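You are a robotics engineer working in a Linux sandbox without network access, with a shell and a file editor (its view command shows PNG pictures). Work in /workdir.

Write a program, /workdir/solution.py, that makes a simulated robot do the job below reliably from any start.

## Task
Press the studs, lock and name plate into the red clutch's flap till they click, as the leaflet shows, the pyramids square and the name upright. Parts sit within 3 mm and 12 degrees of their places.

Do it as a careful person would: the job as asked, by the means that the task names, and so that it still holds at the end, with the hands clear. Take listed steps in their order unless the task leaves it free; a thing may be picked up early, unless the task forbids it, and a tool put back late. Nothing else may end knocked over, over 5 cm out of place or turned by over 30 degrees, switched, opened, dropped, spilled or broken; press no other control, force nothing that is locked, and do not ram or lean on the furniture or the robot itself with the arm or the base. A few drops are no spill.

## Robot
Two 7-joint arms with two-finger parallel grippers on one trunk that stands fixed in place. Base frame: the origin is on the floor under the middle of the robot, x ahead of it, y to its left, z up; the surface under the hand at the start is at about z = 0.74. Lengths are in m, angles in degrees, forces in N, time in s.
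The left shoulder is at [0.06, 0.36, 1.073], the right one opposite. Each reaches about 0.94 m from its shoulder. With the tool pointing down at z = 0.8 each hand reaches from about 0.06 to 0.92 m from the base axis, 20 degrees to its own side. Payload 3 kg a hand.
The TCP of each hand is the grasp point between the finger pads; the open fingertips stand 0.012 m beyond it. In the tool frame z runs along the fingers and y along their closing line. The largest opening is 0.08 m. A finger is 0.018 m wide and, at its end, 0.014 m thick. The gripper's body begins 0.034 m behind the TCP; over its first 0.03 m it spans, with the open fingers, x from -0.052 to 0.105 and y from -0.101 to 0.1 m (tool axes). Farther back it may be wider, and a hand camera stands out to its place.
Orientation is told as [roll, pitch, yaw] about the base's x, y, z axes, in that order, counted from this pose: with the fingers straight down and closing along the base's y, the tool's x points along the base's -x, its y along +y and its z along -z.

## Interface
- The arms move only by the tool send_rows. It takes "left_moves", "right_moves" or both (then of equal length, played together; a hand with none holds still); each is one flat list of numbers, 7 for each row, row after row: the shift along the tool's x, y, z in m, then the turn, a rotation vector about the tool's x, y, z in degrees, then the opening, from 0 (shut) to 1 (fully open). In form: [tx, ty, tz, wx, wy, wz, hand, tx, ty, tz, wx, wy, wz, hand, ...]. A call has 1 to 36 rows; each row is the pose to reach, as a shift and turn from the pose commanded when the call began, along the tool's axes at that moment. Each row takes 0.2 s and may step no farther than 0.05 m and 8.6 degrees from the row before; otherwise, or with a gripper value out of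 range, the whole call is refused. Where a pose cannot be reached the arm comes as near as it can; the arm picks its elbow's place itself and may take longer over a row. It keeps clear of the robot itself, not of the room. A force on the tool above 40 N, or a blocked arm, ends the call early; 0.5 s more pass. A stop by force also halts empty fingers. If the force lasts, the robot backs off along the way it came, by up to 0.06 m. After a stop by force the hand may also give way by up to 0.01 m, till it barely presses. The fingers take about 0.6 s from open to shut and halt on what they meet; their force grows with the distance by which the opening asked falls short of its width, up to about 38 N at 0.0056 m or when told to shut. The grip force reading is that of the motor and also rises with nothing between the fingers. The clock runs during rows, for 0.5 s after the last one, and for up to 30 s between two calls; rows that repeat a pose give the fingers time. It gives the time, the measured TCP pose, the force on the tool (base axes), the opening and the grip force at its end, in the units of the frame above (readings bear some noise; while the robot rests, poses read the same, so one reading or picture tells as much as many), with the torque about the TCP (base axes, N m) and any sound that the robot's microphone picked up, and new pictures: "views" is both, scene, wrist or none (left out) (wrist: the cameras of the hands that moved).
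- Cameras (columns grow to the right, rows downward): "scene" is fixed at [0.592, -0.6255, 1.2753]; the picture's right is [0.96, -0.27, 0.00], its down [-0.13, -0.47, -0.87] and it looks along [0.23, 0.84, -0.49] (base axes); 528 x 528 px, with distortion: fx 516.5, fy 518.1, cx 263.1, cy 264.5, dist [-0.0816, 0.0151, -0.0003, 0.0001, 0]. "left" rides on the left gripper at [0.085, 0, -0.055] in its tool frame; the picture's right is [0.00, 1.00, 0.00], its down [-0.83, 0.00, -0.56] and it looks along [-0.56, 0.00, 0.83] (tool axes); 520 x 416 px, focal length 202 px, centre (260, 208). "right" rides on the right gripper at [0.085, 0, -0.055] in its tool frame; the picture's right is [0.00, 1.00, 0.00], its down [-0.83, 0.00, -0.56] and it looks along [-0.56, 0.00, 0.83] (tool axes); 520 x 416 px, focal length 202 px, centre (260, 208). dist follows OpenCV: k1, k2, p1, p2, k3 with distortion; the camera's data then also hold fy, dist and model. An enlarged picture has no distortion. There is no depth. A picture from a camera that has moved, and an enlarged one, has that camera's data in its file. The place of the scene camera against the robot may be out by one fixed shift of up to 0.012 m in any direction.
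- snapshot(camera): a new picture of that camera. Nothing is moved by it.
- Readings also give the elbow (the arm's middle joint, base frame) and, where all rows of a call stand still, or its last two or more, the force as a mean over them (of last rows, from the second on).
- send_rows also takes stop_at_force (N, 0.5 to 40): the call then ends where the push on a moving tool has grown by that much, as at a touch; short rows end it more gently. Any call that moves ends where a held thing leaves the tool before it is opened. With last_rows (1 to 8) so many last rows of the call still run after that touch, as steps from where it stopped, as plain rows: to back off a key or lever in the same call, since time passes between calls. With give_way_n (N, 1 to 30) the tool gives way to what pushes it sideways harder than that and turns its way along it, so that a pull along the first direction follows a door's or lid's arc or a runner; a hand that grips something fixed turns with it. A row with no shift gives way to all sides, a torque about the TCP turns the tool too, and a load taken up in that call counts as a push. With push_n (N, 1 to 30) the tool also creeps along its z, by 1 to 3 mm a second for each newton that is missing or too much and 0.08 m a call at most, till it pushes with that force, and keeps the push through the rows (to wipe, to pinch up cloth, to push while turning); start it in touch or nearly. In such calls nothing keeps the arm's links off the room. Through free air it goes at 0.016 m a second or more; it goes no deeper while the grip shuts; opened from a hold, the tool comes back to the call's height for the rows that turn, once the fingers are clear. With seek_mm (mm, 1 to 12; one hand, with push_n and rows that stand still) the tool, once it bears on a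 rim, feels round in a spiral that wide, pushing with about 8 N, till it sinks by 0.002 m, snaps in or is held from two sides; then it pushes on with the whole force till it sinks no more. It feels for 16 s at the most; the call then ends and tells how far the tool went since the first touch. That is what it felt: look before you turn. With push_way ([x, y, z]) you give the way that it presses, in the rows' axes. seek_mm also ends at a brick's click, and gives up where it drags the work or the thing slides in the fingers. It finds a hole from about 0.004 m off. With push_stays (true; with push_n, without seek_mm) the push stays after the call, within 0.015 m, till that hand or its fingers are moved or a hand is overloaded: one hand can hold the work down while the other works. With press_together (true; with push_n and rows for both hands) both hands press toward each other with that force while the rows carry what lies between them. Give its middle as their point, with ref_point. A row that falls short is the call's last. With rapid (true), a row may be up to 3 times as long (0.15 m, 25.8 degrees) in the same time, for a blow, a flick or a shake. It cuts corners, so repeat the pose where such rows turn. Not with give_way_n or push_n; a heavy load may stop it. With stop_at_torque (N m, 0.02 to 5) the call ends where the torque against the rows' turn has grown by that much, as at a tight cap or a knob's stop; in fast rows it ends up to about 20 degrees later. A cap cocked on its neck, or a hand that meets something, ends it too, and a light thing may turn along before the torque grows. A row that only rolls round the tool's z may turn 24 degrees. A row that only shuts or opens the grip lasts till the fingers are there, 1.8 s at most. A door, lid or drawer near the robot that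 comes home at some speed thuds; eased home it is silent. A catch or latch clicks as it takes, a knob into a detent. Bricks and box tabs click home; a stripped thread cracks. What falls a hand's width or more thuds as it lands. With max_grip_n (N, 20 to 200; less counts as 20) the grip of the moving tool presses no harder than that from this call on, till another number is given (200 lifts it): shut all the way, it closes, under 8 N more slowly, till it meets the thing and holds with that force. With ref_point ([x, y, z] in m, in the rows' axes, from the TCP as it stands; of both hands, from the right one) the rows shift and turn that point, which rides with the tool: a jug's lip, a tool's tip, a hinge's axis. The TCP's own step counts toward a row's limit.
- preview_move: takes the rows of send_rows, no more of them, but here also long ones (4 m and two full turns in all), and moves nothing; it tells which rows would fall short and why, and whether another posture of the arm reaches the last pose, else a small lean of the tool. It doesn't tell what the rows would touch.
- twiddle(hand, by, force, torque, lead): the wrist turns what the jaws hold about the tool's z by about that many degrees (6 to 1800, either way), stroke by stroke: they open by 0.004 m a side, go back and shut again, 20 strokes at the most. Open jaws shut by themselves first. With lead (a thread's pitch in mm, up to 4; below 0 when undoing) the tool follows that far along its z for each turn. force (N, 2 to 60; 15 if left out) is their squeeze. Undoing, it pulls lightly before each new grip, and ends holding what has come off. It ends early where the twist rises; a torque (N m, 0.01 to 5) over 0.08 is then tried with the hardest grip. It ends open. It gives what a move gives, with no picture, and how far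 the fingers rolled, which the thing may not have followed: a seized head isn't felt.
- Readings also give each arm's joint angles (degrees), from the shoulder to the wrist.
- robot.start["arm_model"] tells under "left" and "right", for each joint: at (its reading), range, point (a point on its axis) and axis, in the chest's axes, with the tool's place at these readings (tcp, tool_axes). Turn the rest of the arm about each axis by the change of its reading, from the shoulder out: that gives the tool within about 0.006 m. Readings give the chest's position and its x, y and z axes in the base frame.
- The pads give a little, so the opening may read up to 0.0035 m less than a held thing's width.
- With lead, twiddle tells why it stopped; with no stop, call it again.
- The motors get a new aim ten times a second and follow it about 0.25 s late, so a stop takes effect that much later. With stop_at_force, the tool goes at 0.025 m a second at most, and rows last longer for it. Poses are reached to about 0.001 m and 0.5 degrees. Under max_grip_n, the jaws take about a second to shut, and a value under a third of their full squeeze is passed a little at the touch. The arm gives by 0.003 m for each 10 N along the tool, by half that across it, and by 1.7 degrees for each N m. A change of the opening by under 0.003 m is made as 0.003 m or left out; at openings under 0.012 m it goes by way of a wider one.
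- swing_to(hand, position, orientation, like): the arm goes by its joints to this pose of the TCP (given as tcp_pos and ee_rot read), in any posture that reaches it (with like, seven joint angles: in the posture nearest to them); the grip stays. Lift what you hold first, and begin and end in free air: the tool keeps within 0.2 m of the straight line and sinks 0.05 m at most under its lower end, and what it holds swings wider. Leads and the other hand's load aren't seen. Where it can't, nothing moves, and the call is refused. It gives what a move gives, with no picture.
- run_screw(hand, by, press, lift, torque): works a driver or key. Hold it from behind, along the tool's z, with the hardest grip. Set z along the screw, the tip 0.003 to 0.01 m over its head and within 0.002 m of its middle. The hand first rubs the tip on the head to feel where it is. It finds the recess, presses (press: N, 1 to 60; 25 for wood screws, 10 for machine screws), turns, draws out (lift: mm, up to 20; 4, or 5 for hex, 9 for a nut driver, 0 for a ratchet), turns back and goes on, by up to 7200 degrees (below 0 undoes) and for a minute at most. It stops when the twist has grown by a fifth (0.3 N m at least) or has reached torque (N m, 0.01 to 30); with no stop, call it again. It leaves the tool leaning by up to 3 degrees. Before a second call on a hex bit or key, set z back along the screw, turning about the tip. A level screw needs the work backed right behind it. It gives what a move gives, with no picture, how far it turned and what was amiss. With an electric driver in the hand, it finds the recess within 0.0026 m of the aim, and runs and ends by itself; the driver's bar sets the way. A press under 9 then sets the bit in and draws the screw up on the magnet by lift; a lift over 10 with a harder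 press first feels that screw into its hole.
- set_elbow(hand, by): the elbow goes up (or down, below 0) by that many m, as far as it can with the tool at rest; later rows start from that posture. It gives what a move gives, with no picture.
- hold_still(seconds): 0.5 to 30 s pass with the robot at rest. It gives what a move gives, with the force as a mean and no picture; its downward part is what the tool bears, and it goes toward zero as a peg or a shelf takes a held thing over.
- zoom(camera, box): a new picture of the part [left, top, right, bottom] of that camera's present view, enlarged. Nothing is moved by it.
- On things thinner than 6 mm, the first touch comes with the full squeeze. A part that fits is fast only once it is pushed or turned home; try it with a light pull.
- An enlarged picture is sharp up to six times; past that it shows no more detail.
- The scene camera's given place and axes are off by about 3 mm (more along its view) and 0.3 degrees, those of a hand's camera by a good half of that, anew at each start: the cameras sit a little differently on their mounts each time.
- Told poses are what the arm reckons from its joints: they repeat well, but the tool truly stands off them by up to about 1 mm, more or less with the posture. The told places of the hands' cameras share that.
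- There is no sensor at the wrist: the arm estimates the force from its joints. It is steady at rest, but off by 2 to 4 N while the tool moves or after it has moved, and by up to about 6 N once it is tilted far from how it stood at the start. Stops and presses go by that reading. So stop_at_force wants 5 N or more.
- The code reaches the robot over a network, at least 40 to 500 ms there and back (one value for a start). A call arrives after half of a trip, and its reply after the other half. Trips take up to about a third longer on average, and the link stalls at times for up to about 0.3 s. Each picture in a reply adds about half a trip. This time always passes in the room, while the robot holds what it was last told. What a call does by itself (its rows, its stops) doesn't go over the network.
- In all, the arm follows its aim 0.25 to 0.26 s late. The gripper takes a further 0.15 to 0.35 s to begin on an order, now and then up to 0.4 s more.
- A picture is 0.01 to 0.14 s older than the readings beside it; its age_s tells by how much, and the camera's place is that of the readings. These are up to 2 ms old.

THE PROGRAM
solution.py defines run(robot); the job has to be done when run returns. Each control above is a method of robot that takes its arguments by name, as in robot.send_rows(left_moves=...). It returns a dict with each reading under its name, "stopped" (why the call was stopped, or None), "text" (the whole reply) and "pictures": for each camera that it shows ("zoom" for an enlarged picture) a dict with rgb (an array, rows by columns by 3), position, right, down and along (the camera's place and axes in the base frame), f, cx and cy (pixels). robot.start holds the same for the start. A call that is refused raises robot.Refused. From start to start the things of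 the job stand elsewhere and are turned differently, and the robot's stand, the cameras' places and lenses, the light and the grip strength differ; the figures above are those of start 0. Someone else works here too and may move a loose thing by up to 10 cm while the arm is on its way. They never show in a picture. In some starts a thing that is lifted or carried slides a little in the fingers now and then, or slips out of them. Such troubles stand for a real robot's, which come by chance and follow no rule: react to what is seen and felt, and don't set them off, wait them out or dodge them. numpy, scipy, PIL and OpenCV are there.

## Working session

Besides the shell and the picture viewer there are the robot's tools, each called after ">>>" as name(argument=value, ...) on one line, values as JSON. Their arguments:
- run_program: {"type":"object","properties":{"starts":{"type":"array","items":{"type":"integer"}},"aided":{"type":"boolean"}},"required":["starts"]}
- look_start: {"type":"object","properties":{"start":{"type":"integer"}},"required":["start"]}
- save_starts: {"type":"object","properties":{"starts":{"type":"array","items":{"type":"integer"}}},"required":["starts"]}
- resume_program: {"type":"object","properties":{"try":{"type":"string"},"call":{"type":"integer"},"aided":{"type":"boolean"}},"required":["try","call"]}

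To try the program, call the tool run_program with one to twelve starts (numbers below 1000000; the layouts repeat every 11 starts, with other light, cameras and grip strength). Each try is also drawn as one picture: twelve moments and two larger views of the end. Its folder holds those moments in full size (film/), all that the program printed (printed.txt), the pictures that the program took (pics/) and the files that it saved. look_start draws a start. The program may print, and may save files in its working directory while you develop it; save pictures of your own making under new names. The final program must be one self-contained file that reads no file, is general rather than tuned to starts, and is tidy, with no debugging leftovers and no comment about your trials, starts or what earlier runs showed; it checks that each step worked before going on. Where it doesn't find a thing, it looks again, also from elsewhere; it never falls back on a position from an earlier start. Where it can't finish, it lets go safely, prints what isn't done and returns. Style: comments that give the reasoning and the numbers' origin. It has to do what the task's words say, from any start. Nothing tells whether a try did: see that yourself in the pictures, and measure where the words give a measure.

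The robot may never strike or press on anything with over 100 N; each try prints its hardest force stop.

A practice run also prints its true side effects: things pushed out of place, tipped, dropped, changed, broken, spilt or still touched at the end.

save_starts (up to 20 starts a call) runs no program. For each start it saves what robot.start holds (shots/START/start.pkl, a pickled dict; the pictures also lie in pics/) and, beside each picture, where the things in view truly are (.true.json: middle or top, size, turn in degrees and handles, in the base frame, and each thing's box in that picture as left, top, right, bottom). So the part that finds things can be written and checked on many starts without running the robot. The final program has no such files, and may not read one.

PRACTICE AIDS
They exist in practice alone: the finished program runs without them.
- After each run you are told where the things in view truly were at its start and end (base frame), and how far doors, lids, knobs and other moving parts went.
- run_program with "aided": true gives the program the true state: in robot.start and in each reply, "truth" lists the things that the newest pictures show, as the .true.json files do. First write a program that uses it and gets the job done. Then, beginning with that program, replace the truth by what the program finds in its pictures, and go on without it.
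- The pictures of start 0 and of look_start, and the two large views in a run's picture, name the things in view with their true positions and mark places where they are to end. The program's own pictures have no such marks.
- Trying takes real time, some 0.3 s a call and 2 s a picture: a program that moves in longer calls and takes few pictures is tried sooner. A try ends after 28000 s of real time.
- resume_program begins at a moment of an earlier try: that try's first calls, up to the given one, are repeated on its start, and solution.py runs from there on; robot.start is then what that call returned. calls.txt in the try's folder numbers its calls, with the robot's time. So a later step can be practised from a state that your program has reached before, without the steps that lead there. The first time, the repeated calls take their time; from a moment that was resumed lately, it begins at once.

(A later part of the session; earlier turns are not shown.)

```bash
cd /workdir && sed -n 100,130p p2_vision.py && cat p3_arm.py p4_plan.py
```

```text
    across = np.array([0.3, 0.3, 0.9])[:, None, None, None] * MM * picture.scale(picture.tool.p) * right

    def score(shift):
        pixels = picture.project(picture.tool(edges - shift))
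        return (picture.sample(grey, pixels + across) - picture.sample(grey, pixels - across)).mean()

    return climb(score, [6 * MM] * 3, [13] * 3)


def find_clutch(picture, z):
    """The largest red patch as (area, pose), x across the clutch; None if there is none."""
    best = None
    for blob in blobs(cv2.morphologyEx(picture.mask("red"), cv2.MORPH_OPEN, disc(5))):
        plan = picture.on_level(blob[:, 0] + 0.5, z)[:, :2].astype(np.float32)
        area = cv2.contourArea(plan)
        # A third of the clutch is more than any red drawing on the leaflet.
        if area > CLUTCH[0] * CLUTCH[1] / 3 and (best is None or area > best[0]):
            middle, (a, b), slant = cv2.minAreaRect(plan)
            best = area, level([*middle, z], wrap(slant + 90 * (a > b), 180))
    return best


def find_holes(picture, z):
    """Pixels of the dark round spots of a hole's size that have leather all round them."""
    red = picture.rgb[..., 0]
    width = HOLE * picture.scale(np.array([*picture.tool.p[:2], z]))
    leather = cv2.morphologyEx(red, cv2.MORPH_CLOSE, np.ones((int(2.2 * width) | 1,) * 2))
    around, found = picture.mask("red").astype(np.float32), []
    for blob in blobs(red < 0.55 * leather):
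        moments = cv2.moments(blob)
        if moments["m00"] < 4:
# ------------------------------------------------------------------------------------ hands

FULL = 0.08                             # the largest opening
TOE = np.array([-9 * MM, 0, 12 * MM])   # the pads' lowest corner when the hand leans
DOWN_VIEW = 34                          # at this lean the camera looks straight down
TOUCH = 5                               # the least force that the moving arm can tell


def lean(heading, tilt):
    """Tool axes with the fingers leaning toward the heading and the camera on that side."""
    return turn("z", heading) @ turn("y", -tilt) @ np.diag([1.0, -1.0, -1.0])


def steps_between(start, end, pace):
    """Poses of the rows from start to end: pace m and 8 degrees apart at the most."""
    change = start.inverse() * end
    swing = spin_of(change.R)
    count = int(np.ceil(max(1, np.linalg.norm(change.p) / pace, np.linalg.norm(swing) / 8)))
    return [start * Pose(change.p * k / count, spin(swing * k / count)) for k in range(1, count + 1)]


class Hand:
    """One arm. Rows count from the commanded pose, which no reading tells: `aim` tracks it."""

    def __init__(self, robot, name):
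        self.robot, self.name, self.side = robot, name, 1 if name == "left" else -1
        self.shoulder = np.add(robot.start["chest position"], robot.start["arm_model"][name]["point"][0])
        self.offset = np.zeros(3)       # what the told TCP lacks, as found by touch
        self.load = None                # the carried part's pose in the tool's frame
        self.clicked = False            # whether a click was heard since this was last cleared
        self.read(robot.start)
        self.aim, self.gap = self.tool, FULL
        self.lens = robot.start["pictures"][name]
        axes = np.column_stack([self.lens[axis] for axis in ("right", "down", "along")])
        self.mount = self.tool.inverse() * Pose(self.lens["position"], Rotation.from_matrix(axes).as_matrix())

    def read(self, reply):
        angles = Rotation.from_euler("xyz", reply[self.name + "_ee_rot"], degrees=True)
        self.tool = Pose(self.offset + reply[self.name + "_tcp_pos"], angles.as_matrix() @ np.diag([-1.0, 1.0, -1.0]))
        self.opening, self.joints = reply[self.name + "_opening"], reply[self.name + "_joint angles"]
        self.stopped = reply["stopped"]
        self.clicked |= any(line.startswith("heard") and ("snap" in line or "click" in line)
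                            for line in reply["text"].splitlines())

    def call(self, control, **arguments):
        try:
            return getattr(self.robot, control)(**arguments)
        except self.robot.Refused as refusal:
            raise Trouble(f"{control} was refused: {refusal}") from refusal

    def send(self, poses, **options):
        """Play rows through these poses; False if something stopped them."""
        for first in range(0, len(poses), 36):
            chunk, rows = poses[first:first + 36], []
            for pose in chunk:
                change = self.aim.inverse() * pose
                rows += [*change.p, *spin_of(change.R), self.gap / FULL]
            self.read(self.call("send_rows", **{self.name + "_moves": [float(v) for v in rows]}, **options))
            self.aim = self.tool if self.stopped else chunk[-1]
            if self.load and (self.opening < MM or "left the tool" in str(self.stopped)):
                self.load = None
                raise Trouble(f"the part slipped out of the {self.name} hand")
            if self.stopped:
                return False
        return True

    def at(self, pose):
        """Friction leaves the tool up to a millimetre and half a degree off; twice that is a miss."""
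        change = self.tool.inverse() * pose
        return np.linalg.norm(change.p) < 2 * MM and np.linalg.norm(spin_of(change.R)) < 1.5

    def glide(self, *poses, pace=0.04):
        """Through free air by way of the poses, and make sure of arriving."""
        for _ in range(3):
            rows = []
            for pose in poses:      # the arm lags by a row, so a repeated row keeps each corner
                rows += steps_between(rows[-1] if rows else self.aim, pose, pace) + [pose]
            if not self.send(rows):
                raise Trouble(f"the {self.name} hand was stopped: {self.stopped}")
            if self.at(self.aim):   # meet the reading halfway, so that `aim` cannot drift
                error = self.aim.inverse() * self.tool
                self.aim = self.aim * Pose(error.p / 2, spin(spin_of(error.R) / 2))
                return
            self.aim, poses = self.tool, poses[-1:]
        raise Trouble(f"the {self.name} hand does not get to {poses[0].p.round(3)}")

    def untwist(self):
        """Passing close to straight, the wrist may flip over: joint 5 goes half round while joint 6
        heads for its stop at -33 degrees. Rows can't undo that; a swing high over the table does."""
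        if abs(self.joints[4]) - 2 * self.joints[5] > 140:
            note("untwist", hand=self.name, q=self.joints)  # DEV
            self.send(steps_between(self.aim, Pose(np.r_[self.aim.p[:2], TABLE + 0.28], self.aim.R), 0.04))
            self.read(self.call("swing_to", hand=self.name, position=[0.62, 0.32 * self.side, TABLE + 0.28],
                                orientation=[0, 0, 180], like=[0, 0, 0, 120, 0, 50, -180]))
            self.aim = self.tool

    def travel(self, pose, height):
        """Up to this height if need be, across, and down to the pose. A large turn goes by way
        of an upright pose in easy reach, on the side on which the last joint has room."""
        self.untwist()
        start, end = (Pose(np.r_[each.p[:2], max(each.p[2], height)], each.R) for each in (self.aim, pose))
        way = [start] * int(self.aim.p[2] < height - MM)
        turns = [self.outward(start), self.outward(end)]
        if np.ptp(turns) > 100 or angle(start.R[:, 2], end.R[:, 2]) > 40:
            middle = (start.p + end.p) / 2
            heading = bearing(middle - self.shoulder)
            middle -= max(0, apart(middle, self.shoulder) - 0.65) * toward(heading)
            way += [Pose(middle + 0.03 * UP, lean(heading + self.side * np.mean(turns), 0))]
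        self.glide(*way, *[end] * int(pose.p[2] < height - MM), pose)

    def feel(self, pose, force, pace=2 * MM):
        """Slowly toward the pose; True if it met this force on the way."""
        return not self.send(steps_between(self.aim, pose, pace), stop_at_force=force)

    def grip(self, gap):
        self.gap = gap
        if not self.send([self.aim]):   # a stop also halts the fingers
            self.send([self.aim])

    def look(self, point=None, width=None):
        """A picture: the whole view, or enlarged to show this width round a point."""
        if width is None:
            shot = self.call("snapshot", camera=self.name)["pictures"][self.name]
        else:
            x, y, depth = (self.tool * self.mount).inverse()(point)
            size = np.array(self.lens["rgb"].shape[1::-1])
            half = size / 2 * min(1, self.lens["f"] * width / depth / size[0])
            middle = np.clip(self.lens["f"] * np.array([x, y]) / depth + [self.lens["cx"], self.lens["cy"]],
                             half, size - half)
            box = [float(v) for v in np.r_[middle - half, middle + half]]
            shot = self.call("zoom", camera=self.name, box=box)["pictures"]["zoom"]
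        return Picture(shot, self.tool, self.mount, self.opening)

    def calibrate(self):
        """The camera is up to 2 mm from where it is told to be: as much as a hole is wide."""
        shift, _ = camera_shift(self.look(self.tool.p, 0.13))
        self.mount = self.mount.moved(shift)

    def correct(self, shift):
        self.offset, self.tool, self.aim = self.offset + shift, self.tool.moved(shift), self.aim.moved(shift)

    def outward(self, pose):
        """How far the camera's side is turned from the arm's direction to the hand's own side."""
        heading = bearing(pose.R[:, 1]) + 90
        return wrap(self.side * (heading - bearing(pose.p - self.shoulder)) - 130) + 130

    def reaches(self, pose, most_outward=255):
        """From the arm's model. The wrist lies 0.207 m back along the tool and 0.088 m off its
        axis, and within 0.719 m of the shoulder, less a reserve for pressing. The last joint ends
        35 degrees inward. Near the robot, too much forward lean would make the wrist flip over."""
        along, out = pose.R[:, 2], pose.p - self.shoulder
        across = out - (out @ along) * along
        wrist = out - 0.207 * along - 0.088 * across / np.linalg.norm(across)
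        return (np.linalg.norm(wrist) < 0.711 and -35 <= self.outward(pose) <= most_outward
                and 90 - angle(along, toward(bearing(out))) < 6 + 75 * apart(pose.p, self.shoulder) + 65 * out[2])


# --------------------------------------------------------------------------------- planning

# More lean reaches farther, but leaves less of the pads on a part's 5 mm shoulder.
TILTS = (20, 23, 26, 29, 32)
# Over flat ground the hand leans back till its camera touches, and forward till its body does.
LEANS = (-32, -22, -11, 0, 10, 20, 30, 41, 52)
# Next to the clutch the jaws have to close along its wall; then the lean for reach is a roll.
ROLLS = (0, -12, 12, -22, 22)
# Opening beyond a part's width: where there is room, and to take or leave it between others.
WIDE, SNUG, NARROW = 8 * MM, 4.5 * MM, 3.5 * MM
# Drawn this far from a wall, a part has room for a finger behind it.
DRAG = 25 * MM


@cache
def shoulder_grip(kind, heading, tilt):
    """The tool's pose in a part's frame. The pads' lowest corner stays 1.5 mm over the underside,
    and just behind the middle, so that they meet the shoulder and stay clear of the flap."""
    R = lean(heading, tilt)
    return Pose(1.5 * MM * UP - (len(kind.pins) + 1) * MM * toward(heading) - R @ TOE, R)


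@cache
def hand_points(gap):
    """Points on a finger's tip and shank and on the way it closes along, on the underside of the
    gripper's body, on its rear and on the camera, and their mirror images, in the tool's frame."""
    finger = np.vstack([grid(np.linspace(-9, 9, 7), np.linspace(0, 14.8, 5), (12, 6, 0)),
                        grid((-10.5, 0, 10.5), (8, 18, 28), (-12, -22, -32)),
                        grid((-9, 0, 9), np.linspace(-gap / 2 / MM, 0, 5), [12])]) + [0, gap / 2 / MM, 0]
    half = np.vstack([finger, grid((-30, -15, 0, 15, 30), np.linspace(0, 101, 13), [-34]),
                      grid([-52], (0, 10, 20, 30), [-46]), grid((55, 75, 95), (0, 12, 24), [-49])])
    return np.vstack([half, half * [1, -1, 1]]) * MM


@dataclass(eq=False)
class Leg:
    """One hand's carry of a part to a place, or to the table if it has none."""
    hand: Hand
    grip: Pose      # the tool in the part's frame
    width: float    # of the part between the pads
    play: float     # the opening beyond that on the way in
    heading: float  # of the tool at the end, from the place's yaw
    tilt: float     # of the tool at the end
    place: Place
    cost: float


class Planner:
    """Finds which hand takes which part where, and how it has to be held."""

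    def __init__(self, job, kind):
        self.job, self.kind = job, kind
        self.stances, self.leg = cache(self.stances), cache(self.leg)

    def seat(self, site):
        """The pose of a site, which is a part or a place, and whether that is on the flap."""
        pose = site.pose if isinstance(site, Part) else self.job.flap * site.on_flap
        return pose, pose.p[2] > self.job.flap.p[2] - 5 * MM

    def stances(self, site, hand, tilt):
        """{heading: cost} of the shoulder grips that work at a site."""
        kind, (seat, on_flap) = self.kind, self.seat(site)
        blocks, found = self.job.blocks(seat.p), {}
        points = hand_points(2 * kind.half[1] + (NARROW if on_flap else WIDE))
        most = 255 if isinstance(site, Part) and site.stray else 65
        for heading in range(-180, 180, {0: 5, 90: 90}.get(kind.repeat, 180)):
            tool = seat * shoulder_grip(kind, heading, tilt)
            if (angle(tool.R[:, 2], -UP) < LEANS[-1] and hand.reaches(tool, most)
                    and (room := clearance(tool(points), blocks)) > ROOM):
                found[heading] = (max(0, 4 - room / MM) + (1.6 * hand.outward(tool) / most) ** 2
                                  + max(0, angle(tool.R[:, 2], -UP) - TILTS[-1]) / 10)
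        return found

    def leg(self, start, place):
        """The best single carry, or None. It ends with the pins pointing straight down."""
        kind, options = self.kind, []
        for hand, tilt in itertools.product(self.job.hands, TILTS):
            takes, gives = self.stances(start, hand, tilt), self.stances(place, hand, tilt)
            options += [(6 + ((tilt - 20) / 3) ** 2 + takes[take] + gives[give], hand, tilt, take, give)
                        for take in takes for give in gives if not kind.repeat or (take - give) % kind.repeat == 0]
        if not options:
            return None
        cost, hand, tilt, take, give = min(options, key=lambda option: option[0])
        play = SNUG if self.seat(start)[1] else WIDE
        return Leg(hand, shoulder_grip(kind, take, tilt), 2 * kind.half[1], play, give, tilt, place, cost)

    def routes(self, part, place):
        """Straight there, or by way of free holes where the other hand takes the part over."""
        yield [self.leg(part, place)]
        for stop in self.job.places:
            fits = stop.kind is part.kind or {stop.kind, part.kind} == {NAME, LOCK}     # the plates' pins are alike
            if fits and not stop.part and stop is not place:
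                yield [self.leg(part, stop), self.leg(stop, place)]

    def next_route(self):
        """(part, legs) for the hardest open place, while the easy ones can still serve as stops.
        A stray part comes first, and goes to the table if it can't be taken by its shoulder."""
        def cost(choice):
            return sum(leg.cost for leg in choice[1])

        loose = self.job.loose(self.kind)
        loose = [part for part in loose if part.stray] or loose
        best = []
        for place in self.job.open_places(self.kind):
            choices = [(part, legs) for part in loose if place.part in (None, part)
                       for legs in self.routes(part, place) if all(legs)]
            best += sorted(choices, key=cost)[:1]
        return max(best, key=cost) if best else (loose[0], [self.turn_over(loose[0])])

    def turn_over(self, part):
        """A carry to the table that rights a part: the hand grips it at one lean and lets go at
        another. The aim is 3 degrees beyond its resting tilt, for it tumbles if it lands pin first.
        The name plate has to lean away from its reader, or the hand would have to lean too far."""
        kind, blocks = self.kind, self.job.blocks(part.pose.p)
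        ups = np.array([part.pose.R @ turn("yz", [-kind.rest - 3, yaw]) @ UP
                        for yaw in range(0, 360, kind.repeat or 4)])
        ends = np.arange(LEANS[0], LEANS[-1] + 1, 2)
        verticals = np.array([lean(0, end)[2] for end in ends])
        options = []
        for heading, tilt, roll in itertools.product(range(0, 360, 5), LEANS, ROLLS):
            R = lean(heading, tilt) @ turn("x", roll)
            closing = np.abs(part.pose.R.T @ R[:, 1])
            skew = np.degrees(np.arccos(min(1, closing[:2].max() if kind.repeat else np.hypot(*closing[:2]))))
            if angle(R[:, 2], -UP) < LEANS[-1] + 2:
                miss = np.degrees(np.arccos((ups @ R @ verticals.T).max(0).clip(-1, 1)))
                costs = np.minimum(miss, 15) / 5 + miss / 15 + abs(ends - tilt) / 80
                cost = costs.min() + skew / 4 + abs(roll) / 6 + self.job.chance.random() / 2
                options.append((cost, R, ends[costs.argmin()]))

        best = None
        for cost, R, end in sorted(options, key=lambda option: option[0]):
            if best and best.cost < cost + 2:
                break
            if not any(hand.reaches(Pose(part.pose(CORE) - 5 * MM * R[:, 2], R)) for hand in self.job.hands):
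                continue
            for extra, grip, width, play in self.pinches(part, R, blocks):
                # The fingers may meet the table first; the less the part then falls, the better.
                upward = lean(0, end)[2]
                fall = (grip.inverse()(kind.points) @ upward).min() - (hand_points(0.02) @ upward).min()
                for hand in self.job.hands:
                    total = cost + extra + max(0, fall / MM / 3) + 3 * apart(hand.shoulder, part.pose.p)
                    if (not best or total < best.cost) and hand.reaches(part.pose * grip):
                        best = Leg(hand, grip, width, play, 0, end, None, total)
        return best

    @staticmethod
    def pinches(part, R, blocks):
        """(cost, grip, width, play) of the ways to close on a part with these tool axes: each as
        deep as the things round it allow, with the part's CORE inside the pads' edges."""
        core = part.pose(CORE)
        across = (part.pose(part.kind.points) - core) @ R[:, 1]
        width = round(np.ptp(across), 4)
        for x, (play, room, cost) in itertools.product((0, -3, 3, -6, 6), ((WIDE, 3 * MM, 0), (SNUG, ROOM, 3))):
            tool = Pose(core - R @ [x * MM, -(across.max() + across.min()) / 2, TOE[2] - 4.5 * MM], R)
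            tool = tool.moved(shortfall(tool(hand_points(width + play)), blocks, room) * UP)
            inside = (np.abs(TOE) - np.abs(tool.inverse()(core)))[::2].min() / MM
            if inside > 0:
                yield cost + max(0, 3.5 - inside) ** 2 / 2, part.pose.inverse() * tool, width, play

    def drag(self, part):
        """(hand, tool pose, shift) to draw a hemmed-in part toward the most open ground, with
        the shut fingers on its highest point; None if they can't even get there."""
        points, blocks = part.pose(part.kind.points), self.job.blocks(part.pose.p)
        if buried(part.pose.p - 2.5 * MM * UP, blocks):     # its pin is in a hole
            return None
        top, stages = points[points[:, 2].argmax()], np.linspace(0, 1, 6)
        walls = [block for block in blocks if block.top.p[2] > points[:, 2].min() + 4 * MM]

        def openness(shift):
            return sum(min([DRAG] + [wall.beside(points + stage * shift).min() for wall in walls])
                       for stage in stages)

        tips = sorted(itertools.product(range(0, 360, 15), (0, 10, 20, 30), (0, -6, 6), (0, -10, 10)),
                      key=lambda tip: tip[1] + abs(tip[2]) + abs(tip[3]))
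        for shift in sorted((DRAG * toward(way) for way in range(0, 360, 20)), key=openness)[:-4:-1]:
            for (heading, tilt, x, y), hand in itertools.product(tips, self.job.hands):
                R = lean(heading, tilt)
                tool = Pose(top - R @ [x * MM, y * MM, TOE[2]], R)
                if hand.reaches(tool, 200) and hand.reaches(tool.moved(shift), 200):
                    swept = tool(hand_points(0)) + stages[:, None, None] * shift - MM * UP
                    if clearance(swept, blocks) > ROOM:
                        return hand, tool, shift
        return None
```

```bash
cd /workdir && cat p5_job.py
```

```text
# ---------------------------------------------------------------------------------- the job

CRUISE = 46 * MM    # TCP over the flap at which a carried pin clears the lock by 7 mm
HOVER = 28 * MM     # from this far over its goal a hand sees it past the fingers
PROUD = 1.2 * MM    # a part stands this high in the flap's holes till it is pressed
ENTERED = 4.8 * MM  # on the leather it would stand a whole pin high
RAILS = (0.016, 0.235)                          # the middle of the rails at either end, on the flap
CLEARING = (-0.21, 0, -FLAP_OVER_TABLE)         # the bare table in front of the mat, on the flap
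SPARE_TRIES = 20    # for each step of the leaflet; a fallen part may take six


class Job:
    def __init__(self, robot):
        self.hands = [Hand(robot, "left"), Hand(robot, "right")]
        self.flap, self.parts = None, []
        self.places = [Place(kind, level(place)) for kind in STEPS for place in kind.places]
        self.busy = None        # the part that is being handled
        self.last_seen = None   # where to look first for a missing part
        self.anchor = None      # where the flap was when the rails were last looked at
        self.misses = 0         # grips that have failed in a row
        self.chance = np.random.default_rng(0)      # so that a grip that failed isn't just repeated

    def open_places(self, kind):
        return [place for place in self.places if place.kind is kind and not (place.part and place.part.home)]

    def loose(self, kind):
        return [part for part in self.parts if part.kind is kind and not (part.home or part.stuck)]

    def stand_of(self, part):
        return next((place for place in self.places if place.part is part), None)

    def blocks(self, point, reach=0.15):
        """What stands near a point, but for a part at that very point."""
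        blocks = [Block(self.flap * level(np.array(each[:3]) * MM), np.array(each[3:]) * MM) for each in BOARD]
        blocks += [part.block for part in self.parts if apart(part.pose.p, point) > 5 * MM]
        return [block for block in blocks if block.beside(point) < reach]

    # -- getting about

    def park(self, hand):
        """Back from the board and out to the hand's own side, clear of the other arm's work."""
        y = hand.side * max(0.34, hand.side * self.flap.p[1] + 0.38)
        spot = Pose(np.array([self.flap.p[0] - 0.24, y, self.flap.p[2] + 0.14]), lean(0, TILTS[0]))
        if np.linalg.norm(hand.aim.p - spot.p) > 0.02:
            hand.travel(spot, self.flap.p[2] + CRUISE)

    def bring(self, hand, pose):
        for other in self.hands:
            if other is not hand:
                self.park(other)
        hand.travel(pose, self.flap.p[2] + CRUISE)

    def view(self, point, width=None, aside=(0, 0)):
        """A picture of a point from 0.15 m over the flap, or from so far aside of that, past the
        open fingers of the nearer hand. To look back toward the robot, the hand leans less."""
        hand = min(self.hands, key=lambda hand: apart(hand.shoulder, point))
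        camera = np.array([point[0] + aside[0] - 0.015, point[1] + aside[1], self.flap.p[2] + 0.145])
        for back, tilt in itertools.product(np.arange(0, 0.3, 0.02), range(0 if aside[0] > 0 else DOWN_VIEW, -1, -8)):
            R = lean(0, tilt)
            pose = Pose(camera - back * toward(bearing(camera - hand.shoulder)) - R @ hand.mount.p, R)
            if hand.reaches(pose):
                hand.gap = FULL
                self.bring(hand, pose)
                return hand.look(point, width)
        raise Trouble(f"no hand can look at {point.round(2)}")

    # -- finding things

    def survey(self):
        """Find the clutch from high up."""
        for x, y in ((0.66, 0.25), (0.5, 0.2), (0.6, 0.45)):
            found = []
            for hand in self.hands:
                hand.gap = FULL
                hand.travel(Pose(np.array([x, hand.side * y, TABLE + 0.26]), lean(0, DOWN_VIEW)), TABLE + 0.2)
                found.append(find_clutch(hand.look(), TABLE + FLAP_OVER_TABLE))
            if any(found):
                self.flap = max(filter(None, found), key=lambda clutch: clutch[0])[1]
                return
        raise Trouble("the clutch is not to be seen")

    def find_flap(self):
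        """Set the flap's pose from its holes. Its outline alone is good to about 7 mm, which
        will do to tell that it has stayed where it was once most holes are filled."""
        free = sum(len(place.kind.pins) for place in self.places if not place.part)
        for back in (0, 0.02, -0.02):
            picture = self.view(self.flap([back, 0, 0]), 0.235)
            clutch = find_clutch(picture, self.flap.p[2])
            if clutch:
                flap, holes = fit_flap(picture, clutch[1], 0.02)
                note("flap", picture, flap=flap, holes=len(holes))  # DEV
                if len(holes) >= np.clip(free - 3, 1, 5):
                    self.set_flap(picture, flap, np.zeros(3))
                    return
                if free < 5 and apart(clutch[1].p, self.flap.p) < 10 * MM:
                    return
                self.flap = clutch[1]
        raise Trouble("the flap's holes are not to be seen")

    def set_flap(self, picture, flap, spot):
        """Pictures tell heights poorly, so the height stays; what counts is the line of sight
        to a spot on the flap. The parts in it go along."""
        seen = flap(spot)
        self.flap = flap.moved(picture.on_level(picture.project(seen), self.flap.p[2]) - seen)
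        for place in self.places:
            if place.part:
                place.part.pose = self.flap * place.on_flap.moved((0 if place.part.home else PROUD) * UP)

    def touch_flap(self):
        """Each arm errs in height by up to 1 mm and the table's height is known only roughly: too
        much for a 5 mm shoulder. So each hand touches the flap, between the rows of holes."""
        heights = {}
        for hand in self.hands:
            R = lean(self.flap.yaw, TILTS[0])
            spot = Pose(self.flap([-0.015, hand.side * 0.07, 0]) - R @ TOE, R)
            hand.gap = 0.02
            self.bring(hand, spot.moved(12 * MM * UP))
            if not hand.feel(spot.moved(-16 * MM * UP), TOUCH):
                raise Trouble("the flap is not where it was seen")
            heights[hand] = hand.tool(TOE)[2]
            hand.glide(hand.aim.moved(12 * MM * UP))
        note("heights", seen=self.flap.p[2] * 1000, felt=np.array(list(heights.values())) * 1000)  # DEV
        self.flap.p[2] = np.mean(list(heights.values()))
        for hand, height in heights.items():
            hand.correct((self.flap.p[2] - height) * UP)

    def missing(self, kind):
        return sum(part.kind is kind for part in self.parts) < len(kind.places)

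    def find_loose_parts(self):
        self.parts, self.anchor = [part for part in self.parts if self.stand_of(part)], self.flap.p.copy()
        for shift in (0, 0.05, -0.03):
            for end in (1, -1):
                picture = self.view(self.flap([RAILS[0], end * (RAILS[1] + shift), -FLAP_OVER_RAIL]), 0.235)
                for part in find_parts(picture, self.flap.p[2] - FLAP_OVER_RAIL):
                    if all(apart(part.pose.p, known.pose.p) > 10 * MM for known in self.parts):
                        self.parts.append(part)
                note("rails", picture, count=len(self.parts))  # DEV
            if not any(map(self.missing, STEPS)):
                return

    def search(self, kind):
        """Look for a missing part where it was last seen, then all over the mat and the table."""
        tour = self.flap(grid((0.04, -0.2), (0, 0.27, -0.27), [0]))
        first, checked = tour[0] if self.last_seen is None else self.last_seen, []
        for spot in [first, *sorted(tour, key=lambda spot: apart(spot, first))]:
            picture = self.view(spot)
            points = find_strays(picture, kind, self.parts, self.blocks(spot, 1))
            note("search", picture, kind=kind, points=np.array(points) * 1000)  # DEV
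            for point in sorted(points, key=lambda point: apart(point, first)):
                if apart(point, spot) < 0.22 and all(apart(point, other) > 12 * MM for other in checked):
                    checked.append(point)
                    if self.examine(kind, point):
                        return True
        return False

    def examine(self, kind, point):
        """Look at a point from above and from three sides; if the part lies there, take note of it."""
        pictures = [self.view(point, 0.12)]
        points = find_strays(pictures[0], kind, self.parts, self.blocks(point))
        note("top", pictures[0], kind=kind, points=np.array(points) * 1000)  # DEV
        points = [each for each in points if apart(each, point) < 25 * MM]
        if not points:
            return False
        point = min(points, key=lambda each: apart(each, point))
        along = 0.115 if point[0] < self.flap.p[0] - 0.08 else -0.1     # the far side, if in reach
        for aside in ((0, 0.115), (along, 0), (0, -0.115)):
            pictures.append(self.view(point, 0.12, aside))
            note("side", pictures[-1])  # DEV
        point = triangulate(pictures, kind, point, self.parts, self.blocks(point))
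        pose, fit = fit_lying(pictures, kind, point, self.blocks(point, 0.08))
        note("lying", pictures[-1], kind=kind, part=pose, point=point * 1000, tilt=angle(pose.R[:, 2], UP), fit=fit)  # DEV
        if fit < PRESENT:
            return False
        self.parts.append(Part(kind, pose, stray=True))
        for place in self.open_places(kind):
            seat = self.flap * place.on_flap
            square = not kind.repeat or abs(wrap(pose.yaw - seat.yaw, kind.repeat)) < 20
            in_hole = np.linalg.norm(pose.p - seat.p) < 3.5 * MM and angle(pose.R[:, 2], UP) < 1
            if in_hole and square and not place.part:
                place.part = self.parts[-1] = Part(kind, seat.moved(PROUD * UP))
        return True

    # -- one carry

    def take(self, part, leg):
        """Grip a part where it is."""
        hand, kind = leg.hand, part.kind
        self.busy, self.last_seen, self.misses = part, part.pose.p, self.misses + 1
        hand.gap = leg.width + WIDE
        self.bring(hand, (part.pose * leg.grip).moved(HOVER * UP))
        picture = hand.look(part.pose.p, 0.1)
        seen, fit = fit_near(picture, kind, part.pose, yaw=0 if self.stand_of(part) else 10)
        note("take", picture, kind=kind, part=seen, was=part.pose, fit=fit)  # DEV
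        if fit > PRESENT and part.stray:    # its height is unsure too: shift it across the line of sight
            ray = part.pose.p - picture.camera.p
            part.pose = seen.moved(ray * (ray @ (part.pose.p - seen.p)) / (ray @ ray))
        elif fit > PRESENT:
            part.pose = seen
        elif not part.stray:    # a lying part may show poorly from one side
            raise Trouble(f"the {kind.name} is not where it was")
        if leg.play < WIDE:
            hand.grip(leg.width + leg.play)
        hand.feel(part.pose * leg.grip, 2 * TOUCH, 4 * MM)
        if not hand.at(part.pose * leg.grip):
            raise Trouble(f"the fingers met something on the way to the {kind.name}")
        hand.clicked = False
        hand.grip(0)
        # The pads give by 1.3 mm. A part on its way to the table may turn between them.
        note("gripped", hand.look(hand.tool.p, 0.1), kind=kind, part=part.pose, opening=hand.opening * 1000, width=leg.width * 1000)  # DEV
        if (abs(hand.opening + 1.3 * MM - leg.width) > 2 * MM) if leg.place else hand.opening < 3 * MM:
            raise Trouble(f"the fingers did not close on the {kind.name}")
        self.misses = 0

    def lift(self, part, hand):
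        """Draw the gripped part straight out; the fingers have centred it between them."""
        if self.stand_of(part):
            self.stand_of(part).part = None
        hand.load = hand.tool.inverse() * part.pose
        hand.load.p[1] -= hand.load(CORE)[1]
        hand.aim = Pose(hand.tool.p, hand.aim.R)
        hand.glide(hand.aim.moved(12 * MM * UP), pace=6 * MM)

    def give(self, part, leg):
        """Set the held part's pins into the holes of the leg's place."""
        hand, kind, place = leg.hand, part.kind, leg.place

        def tool_at(rise):
            seat = self.flap * place.on_flap
            R = lean(seat.yaw + leg.heading, leg.tilt)
            return Pose(seat.p + rise * UP - R @ hand.load.p, R)

        def height():
            return hand.tool(hand.load.p)[2] - self.flap.p[2]

        for back in (-6 * MM, 0, 6 * MM):     # so that the part doesn't hide its holes
            aside = -(kind.half[0] + back) * toward(self.flap.yaw + leg.heading)
            self.bring(hand, tool_at(HOVER + 2 * MM).moved(aside))
            picture = hand.look(hand.tool(hand.load.p + [0.01, 0, 0]), 0.12)
            flap, holes = fit_flap(picture, self.flap, 10 * MM)     # each press may shift the loose clutch
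            note("give", picture, kind=kind, part=Pose(hand.tool(hand.load.p), flap.R), flap=flap, holes=len(holes), held=hand.load.p)  # DEV
            if not holes:
                continue
            self.set_flap(picture, flap, place.on_flap.p)
            hand.glide(tool_at(PIN + 3 * MM), pace=10 * MM)
            hand.feel(tool_at(-3 * MM), TOUCH)
            note("touch", at=(hand.tool(hand.load.p) - self.flap(place.on_flap.p)) * 1000, stopped=bool(hand.stopped))  # DEV
            if height() > 2.5 * PROUD:      # a pin that only rubs in its hole goes on at a second touch
                hand.feel(tool_at(-3 * MM), TOUCH)
                note("touch2", at=(hand.tool(hand.load.p) - self.flap(place.on_flap.p)) * 1000, stopped=bool(hand.stopped))  # DEV
            if height() > ENTERED:
                hand.send([hand.aim] * 5, push_n=9, push_way=[float(v) for v in hand.aim.R.T @ -UP], seek_mm=4)
                hand.aim = hand.tool
                note("seek", at=(hand.tool(hand.load.p) - self.flap(place.on_flap.p)) * 1000)  # DEV
            if height() < ENTERED or hand.clicked:
                hand.load, place.part = None, part
                part.pose, part.stray = self.flap * place.on_flap.moved(PROUD * UP), False
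                return
        raise Trouble(f"the {kind.name} did not find its hole")

    def press(self, place, hand):
        """The stretched arm is stiffer along itself than upward, so a press straight down would
        also shove the clutch away: aim a little toward the shoulder. Each new press is firmer."""
        way = -UP - 0.05 * toward(bearing(hand.tool.p - hand.shoulder))
        before = hand.tool.p  # DEV
        hand.feel(hand.aim.moved(30 * MM * way), min(34, place.kind.press + 5 * place.presses), 2.5 * MM)
        note("press", moved=(hand.tool.p - before) * 1000, click=hand.clicked, force=True)  # DEV
        place.part.home, place.presses, self.last_seen = hand.clicked, place.presses + 1, place.part.pose.p
        if not hand.clicked:    # it may stand askew beside its hole
            raise Trouble(f"the {place.kind.name} did not click")

    def let_go(self, hand, play=NARROW):
        """Open by little, as the neighbours are close, and rise with no load on the part."""
        hand.aim, hand.load = hand.tool, None
        hand.grip(min(FULL, hand.opening + 1.3 * MM + play))
        hand.glide(hand.aim.moved(12 * MM * UP), pace=6 * MM)

    def lay_down(self, part, hand, tilt):
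        """Put the held part on the table. Turned sideways, the arm allows the hand every lean."""
        spot = self.flap(CLEARING)
        R = lean(bearing(spot - hand.shoulder) + 70 * hand.side, tilt)
        lowest = (np.vstack([hand_points(0.02), hand.load(part.kind.points)]) @ R[2]).min()
        down = Pose(spot - R @ hand.load(CORE) * [1, 1, 0] - lowest * UP, R)
        self.bring(hand, down.moved(10 * MM * UP))
        hand.feel(down.moved(-8 * MM * UP), TOUCH)
        note("laid", at=(hand.tool.p - down.p) * 1000, stopped=bool(hand.stopped))  # DEV
        self.let_go(hand, 14 * MM)
        self.last_seen = spot

    def drag(self, part, hand, tool, shift):
        """After the touch, 2 mm more press with about 5 N, and can't sink far if the part escapes."""
        self.busy, self.last_seen, self.misses = part, part.pose.p + shift, 0
        hand.gap = MM
        self.bring(hand, tool.moved(10 * MM * UP))
        if hand.feel(tool.moved(-4 * MM * UP), TOUCH):
            note("drag", hand.look(hand.tool.p, 0.1), at=(hand.tool.p - tool.p) * 1000, shift=shift * 1000, hand=hand.name, off=angle(tool.R[:, 2], -UP))  # DEV
            pressed = hand.aim.moved(-2 * MM * UP)
            hand.send([pressed] + steps_between(pressed, pressed.moved(shift), 3 * MM), stop_at_force=4 * TOUCH)
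            note("dragged", hand.look(hand.tool.p, 0.1), at=(hand.tool.p - tool.p) * 1000, stopped=bool(hand.stopped), force=True)  # DEV
        hand.glide(hand.aim.moved(12 * MM * UP), pace=6 * MM)
        self.forget()

    def forget(self):
        """The part that was being handled has to be found anew."""
        if self.busy and not self.busy.home:
            if self.stand_of(self.busy):
                self.stand_of(self.busy).part = None
            self.parts.remove(self.busy)
        self.busy = None

    # -- the steps

    def carry(self, kind):
        """Bring one part of a kind home, or else to where that can be done from."""
        planner = Planner(self, kind)
        part, legs = planner.next_route()
        if part.stray and (self.misses > 1 or not all(legs)) and (way := planner.drag(part)):
            self.drag(part, *way)
            return
        if not all(legs):
            part.stuck = True
            print(f"The fingers can't get at the {kind.name} at {part.pose.p.round(3)}.")
            return
        for leg in legs:
            note("LEG", kind=kind, hand=leg.hand.name, out=leg.hand.outward(part.pose * leg.grip), grip=leg.grip.p * 1000, off=angle((part.pose * leg.grip).R[:, 2], -UP), play=leg.play * 1000, tilt=float(leg.tilt), give=leg.heading, to=leg.place and leg.place.on_flap.p[:2] * 1000, cost=leg.cost)  # DEV
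            self.take(part, leg)
            if not leg.place:
                self.lift(part, leg.hand)
                self.lay_down(part, leg.hand, leg.tilt)
                self.forget()
                return
            if leg.place.part is not part:
                self.lift(part, leg.hand)
                self.give(part, leg)
            if leg is legs[-1]:
                self.press(leg.place, leg.hand)
            self.let_go(leg.hand)
        self.busy = None

    def free_hands(self):
        """After trouble: put down what is still carried, open, and rise."""
        for hand in self.hands:
            hand.aim = hand.tool
            if hand.load:
                self.lay_down(self.busy, hand, TILTS[0])
            elif hand.gap == 0:
                self.last_seen = hand.tool.p
                self.let_go(hand, SNUG)
        self.forget()

    def take_stock(self):
        """After trouble: see whether the clutch, and the rails with it, are where they were.
        The clutch alone has 3 mm of play between its corner blocks."""
        try:
            self.find_flap()
        except Trouble:
            height = self.flap.p[2]
            self.survey()
            self.flap.p[2] = height
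            self.find_flap()
        if apart(self.anchor, self.flap.p) > 3 * MM:
            self.find_loose_parts()

    def complete(self, kind):
        """One step of the leaflet."""
        upset = False
        for _ in range(len(kind.places) + SPARE_TRIES):
            try:
                if upset:
                    self.free_hands()
                    self.take_stock()
                    upset = False
                if not self.open_places(kind):
                    return
                if self.missing(kind) and not self.search(kind):
                    print(f"A {kind.name} is nowhere to be seen.")
                if not self.loose(kind) or any(place.presses > 4 for place in self.open_places(kind)):
                    break
                self.carry(kind)
            except Trouble as trouble:
                print(f"Trying again, as {trouble}.")
                note("trouble", text=True, what=str(trouble))  # DEV
                upset = True
        raise Trouble(f"not every {kind.name} has clicked home")

    def inspect(self):
        """A last look at every part. The task allows 3 mm and 12 degrees."""
        picture = self.view(self.flap.p, 0.235)
        seats = [self.flap * place.on_flap for place in self.places]
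        fits = [fit_near(picture, place.kind, seat, 6 * MM, 20) for place, seat in zip(self.places, seats)]
        shift = np.median([pose.p - seat.p for (pose, _), seat in zip(fits, seats)], axis=0)
        note("end", picture, off=np.array([apart(pose.p, seat.p + shift) for (pose, _), seat in zip(fits, seats)]) * 1000, yaw=np.array([wrap(pose.yaw - seat.yaw) for (pose, _), seat in zip(fits, seats)]))  # DEV
        for place, seat, (pose, fit) in zip(self.places, seats, fits):
            off = apart(pose.p, seat.p + shift) > 3 * MM or abs(wrap(pose.yaw - seat.yaw)) > 12
            if fit < PRESENT or off or (place.kind is NAME and not reads_upright(picture, pose)):
                print(f"The {place.kind.name} at {seat.p[:2].round(3)} clicked, but doesn't look right.")

    def prepare(self):
        for _ in range(3):
            try:
                self.survey()
                for hand in self.hands:
                    hand.calibrate()
                self.find_flap()
                self.touch_flap()
                self.find_loose_parts()
                return
            except Trouble as trouble:
                print(f"Trying again, as {trouble}.")
        raise Trouble("the clutch could not be measured")

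    def work(self):
        self.prepare()
        for kind in STEPS:
            self.complete(kind)
        self.inspect()

    def finish(self):
        if self.flap:
            self.free_hands()
            for hand in self.hands:
                self.park(hand)


def run(robot):
    robot = watched(robot)  # DEV
    job = Job(robot)
    for stage in (job.work, job.finish):
        try:
            stage()
        except Trouble as trouble:
            print(f"Stopped, as {trouble}.")
    left = [f"{len(job.open_places(kind))} x {kind.name}" for kind in STEPS if job.open_places(kind)]
    print("Not done: " + ", ".join(left) + "." if left else "All parts have clicked home.")
    robot.save()  # DEV
```

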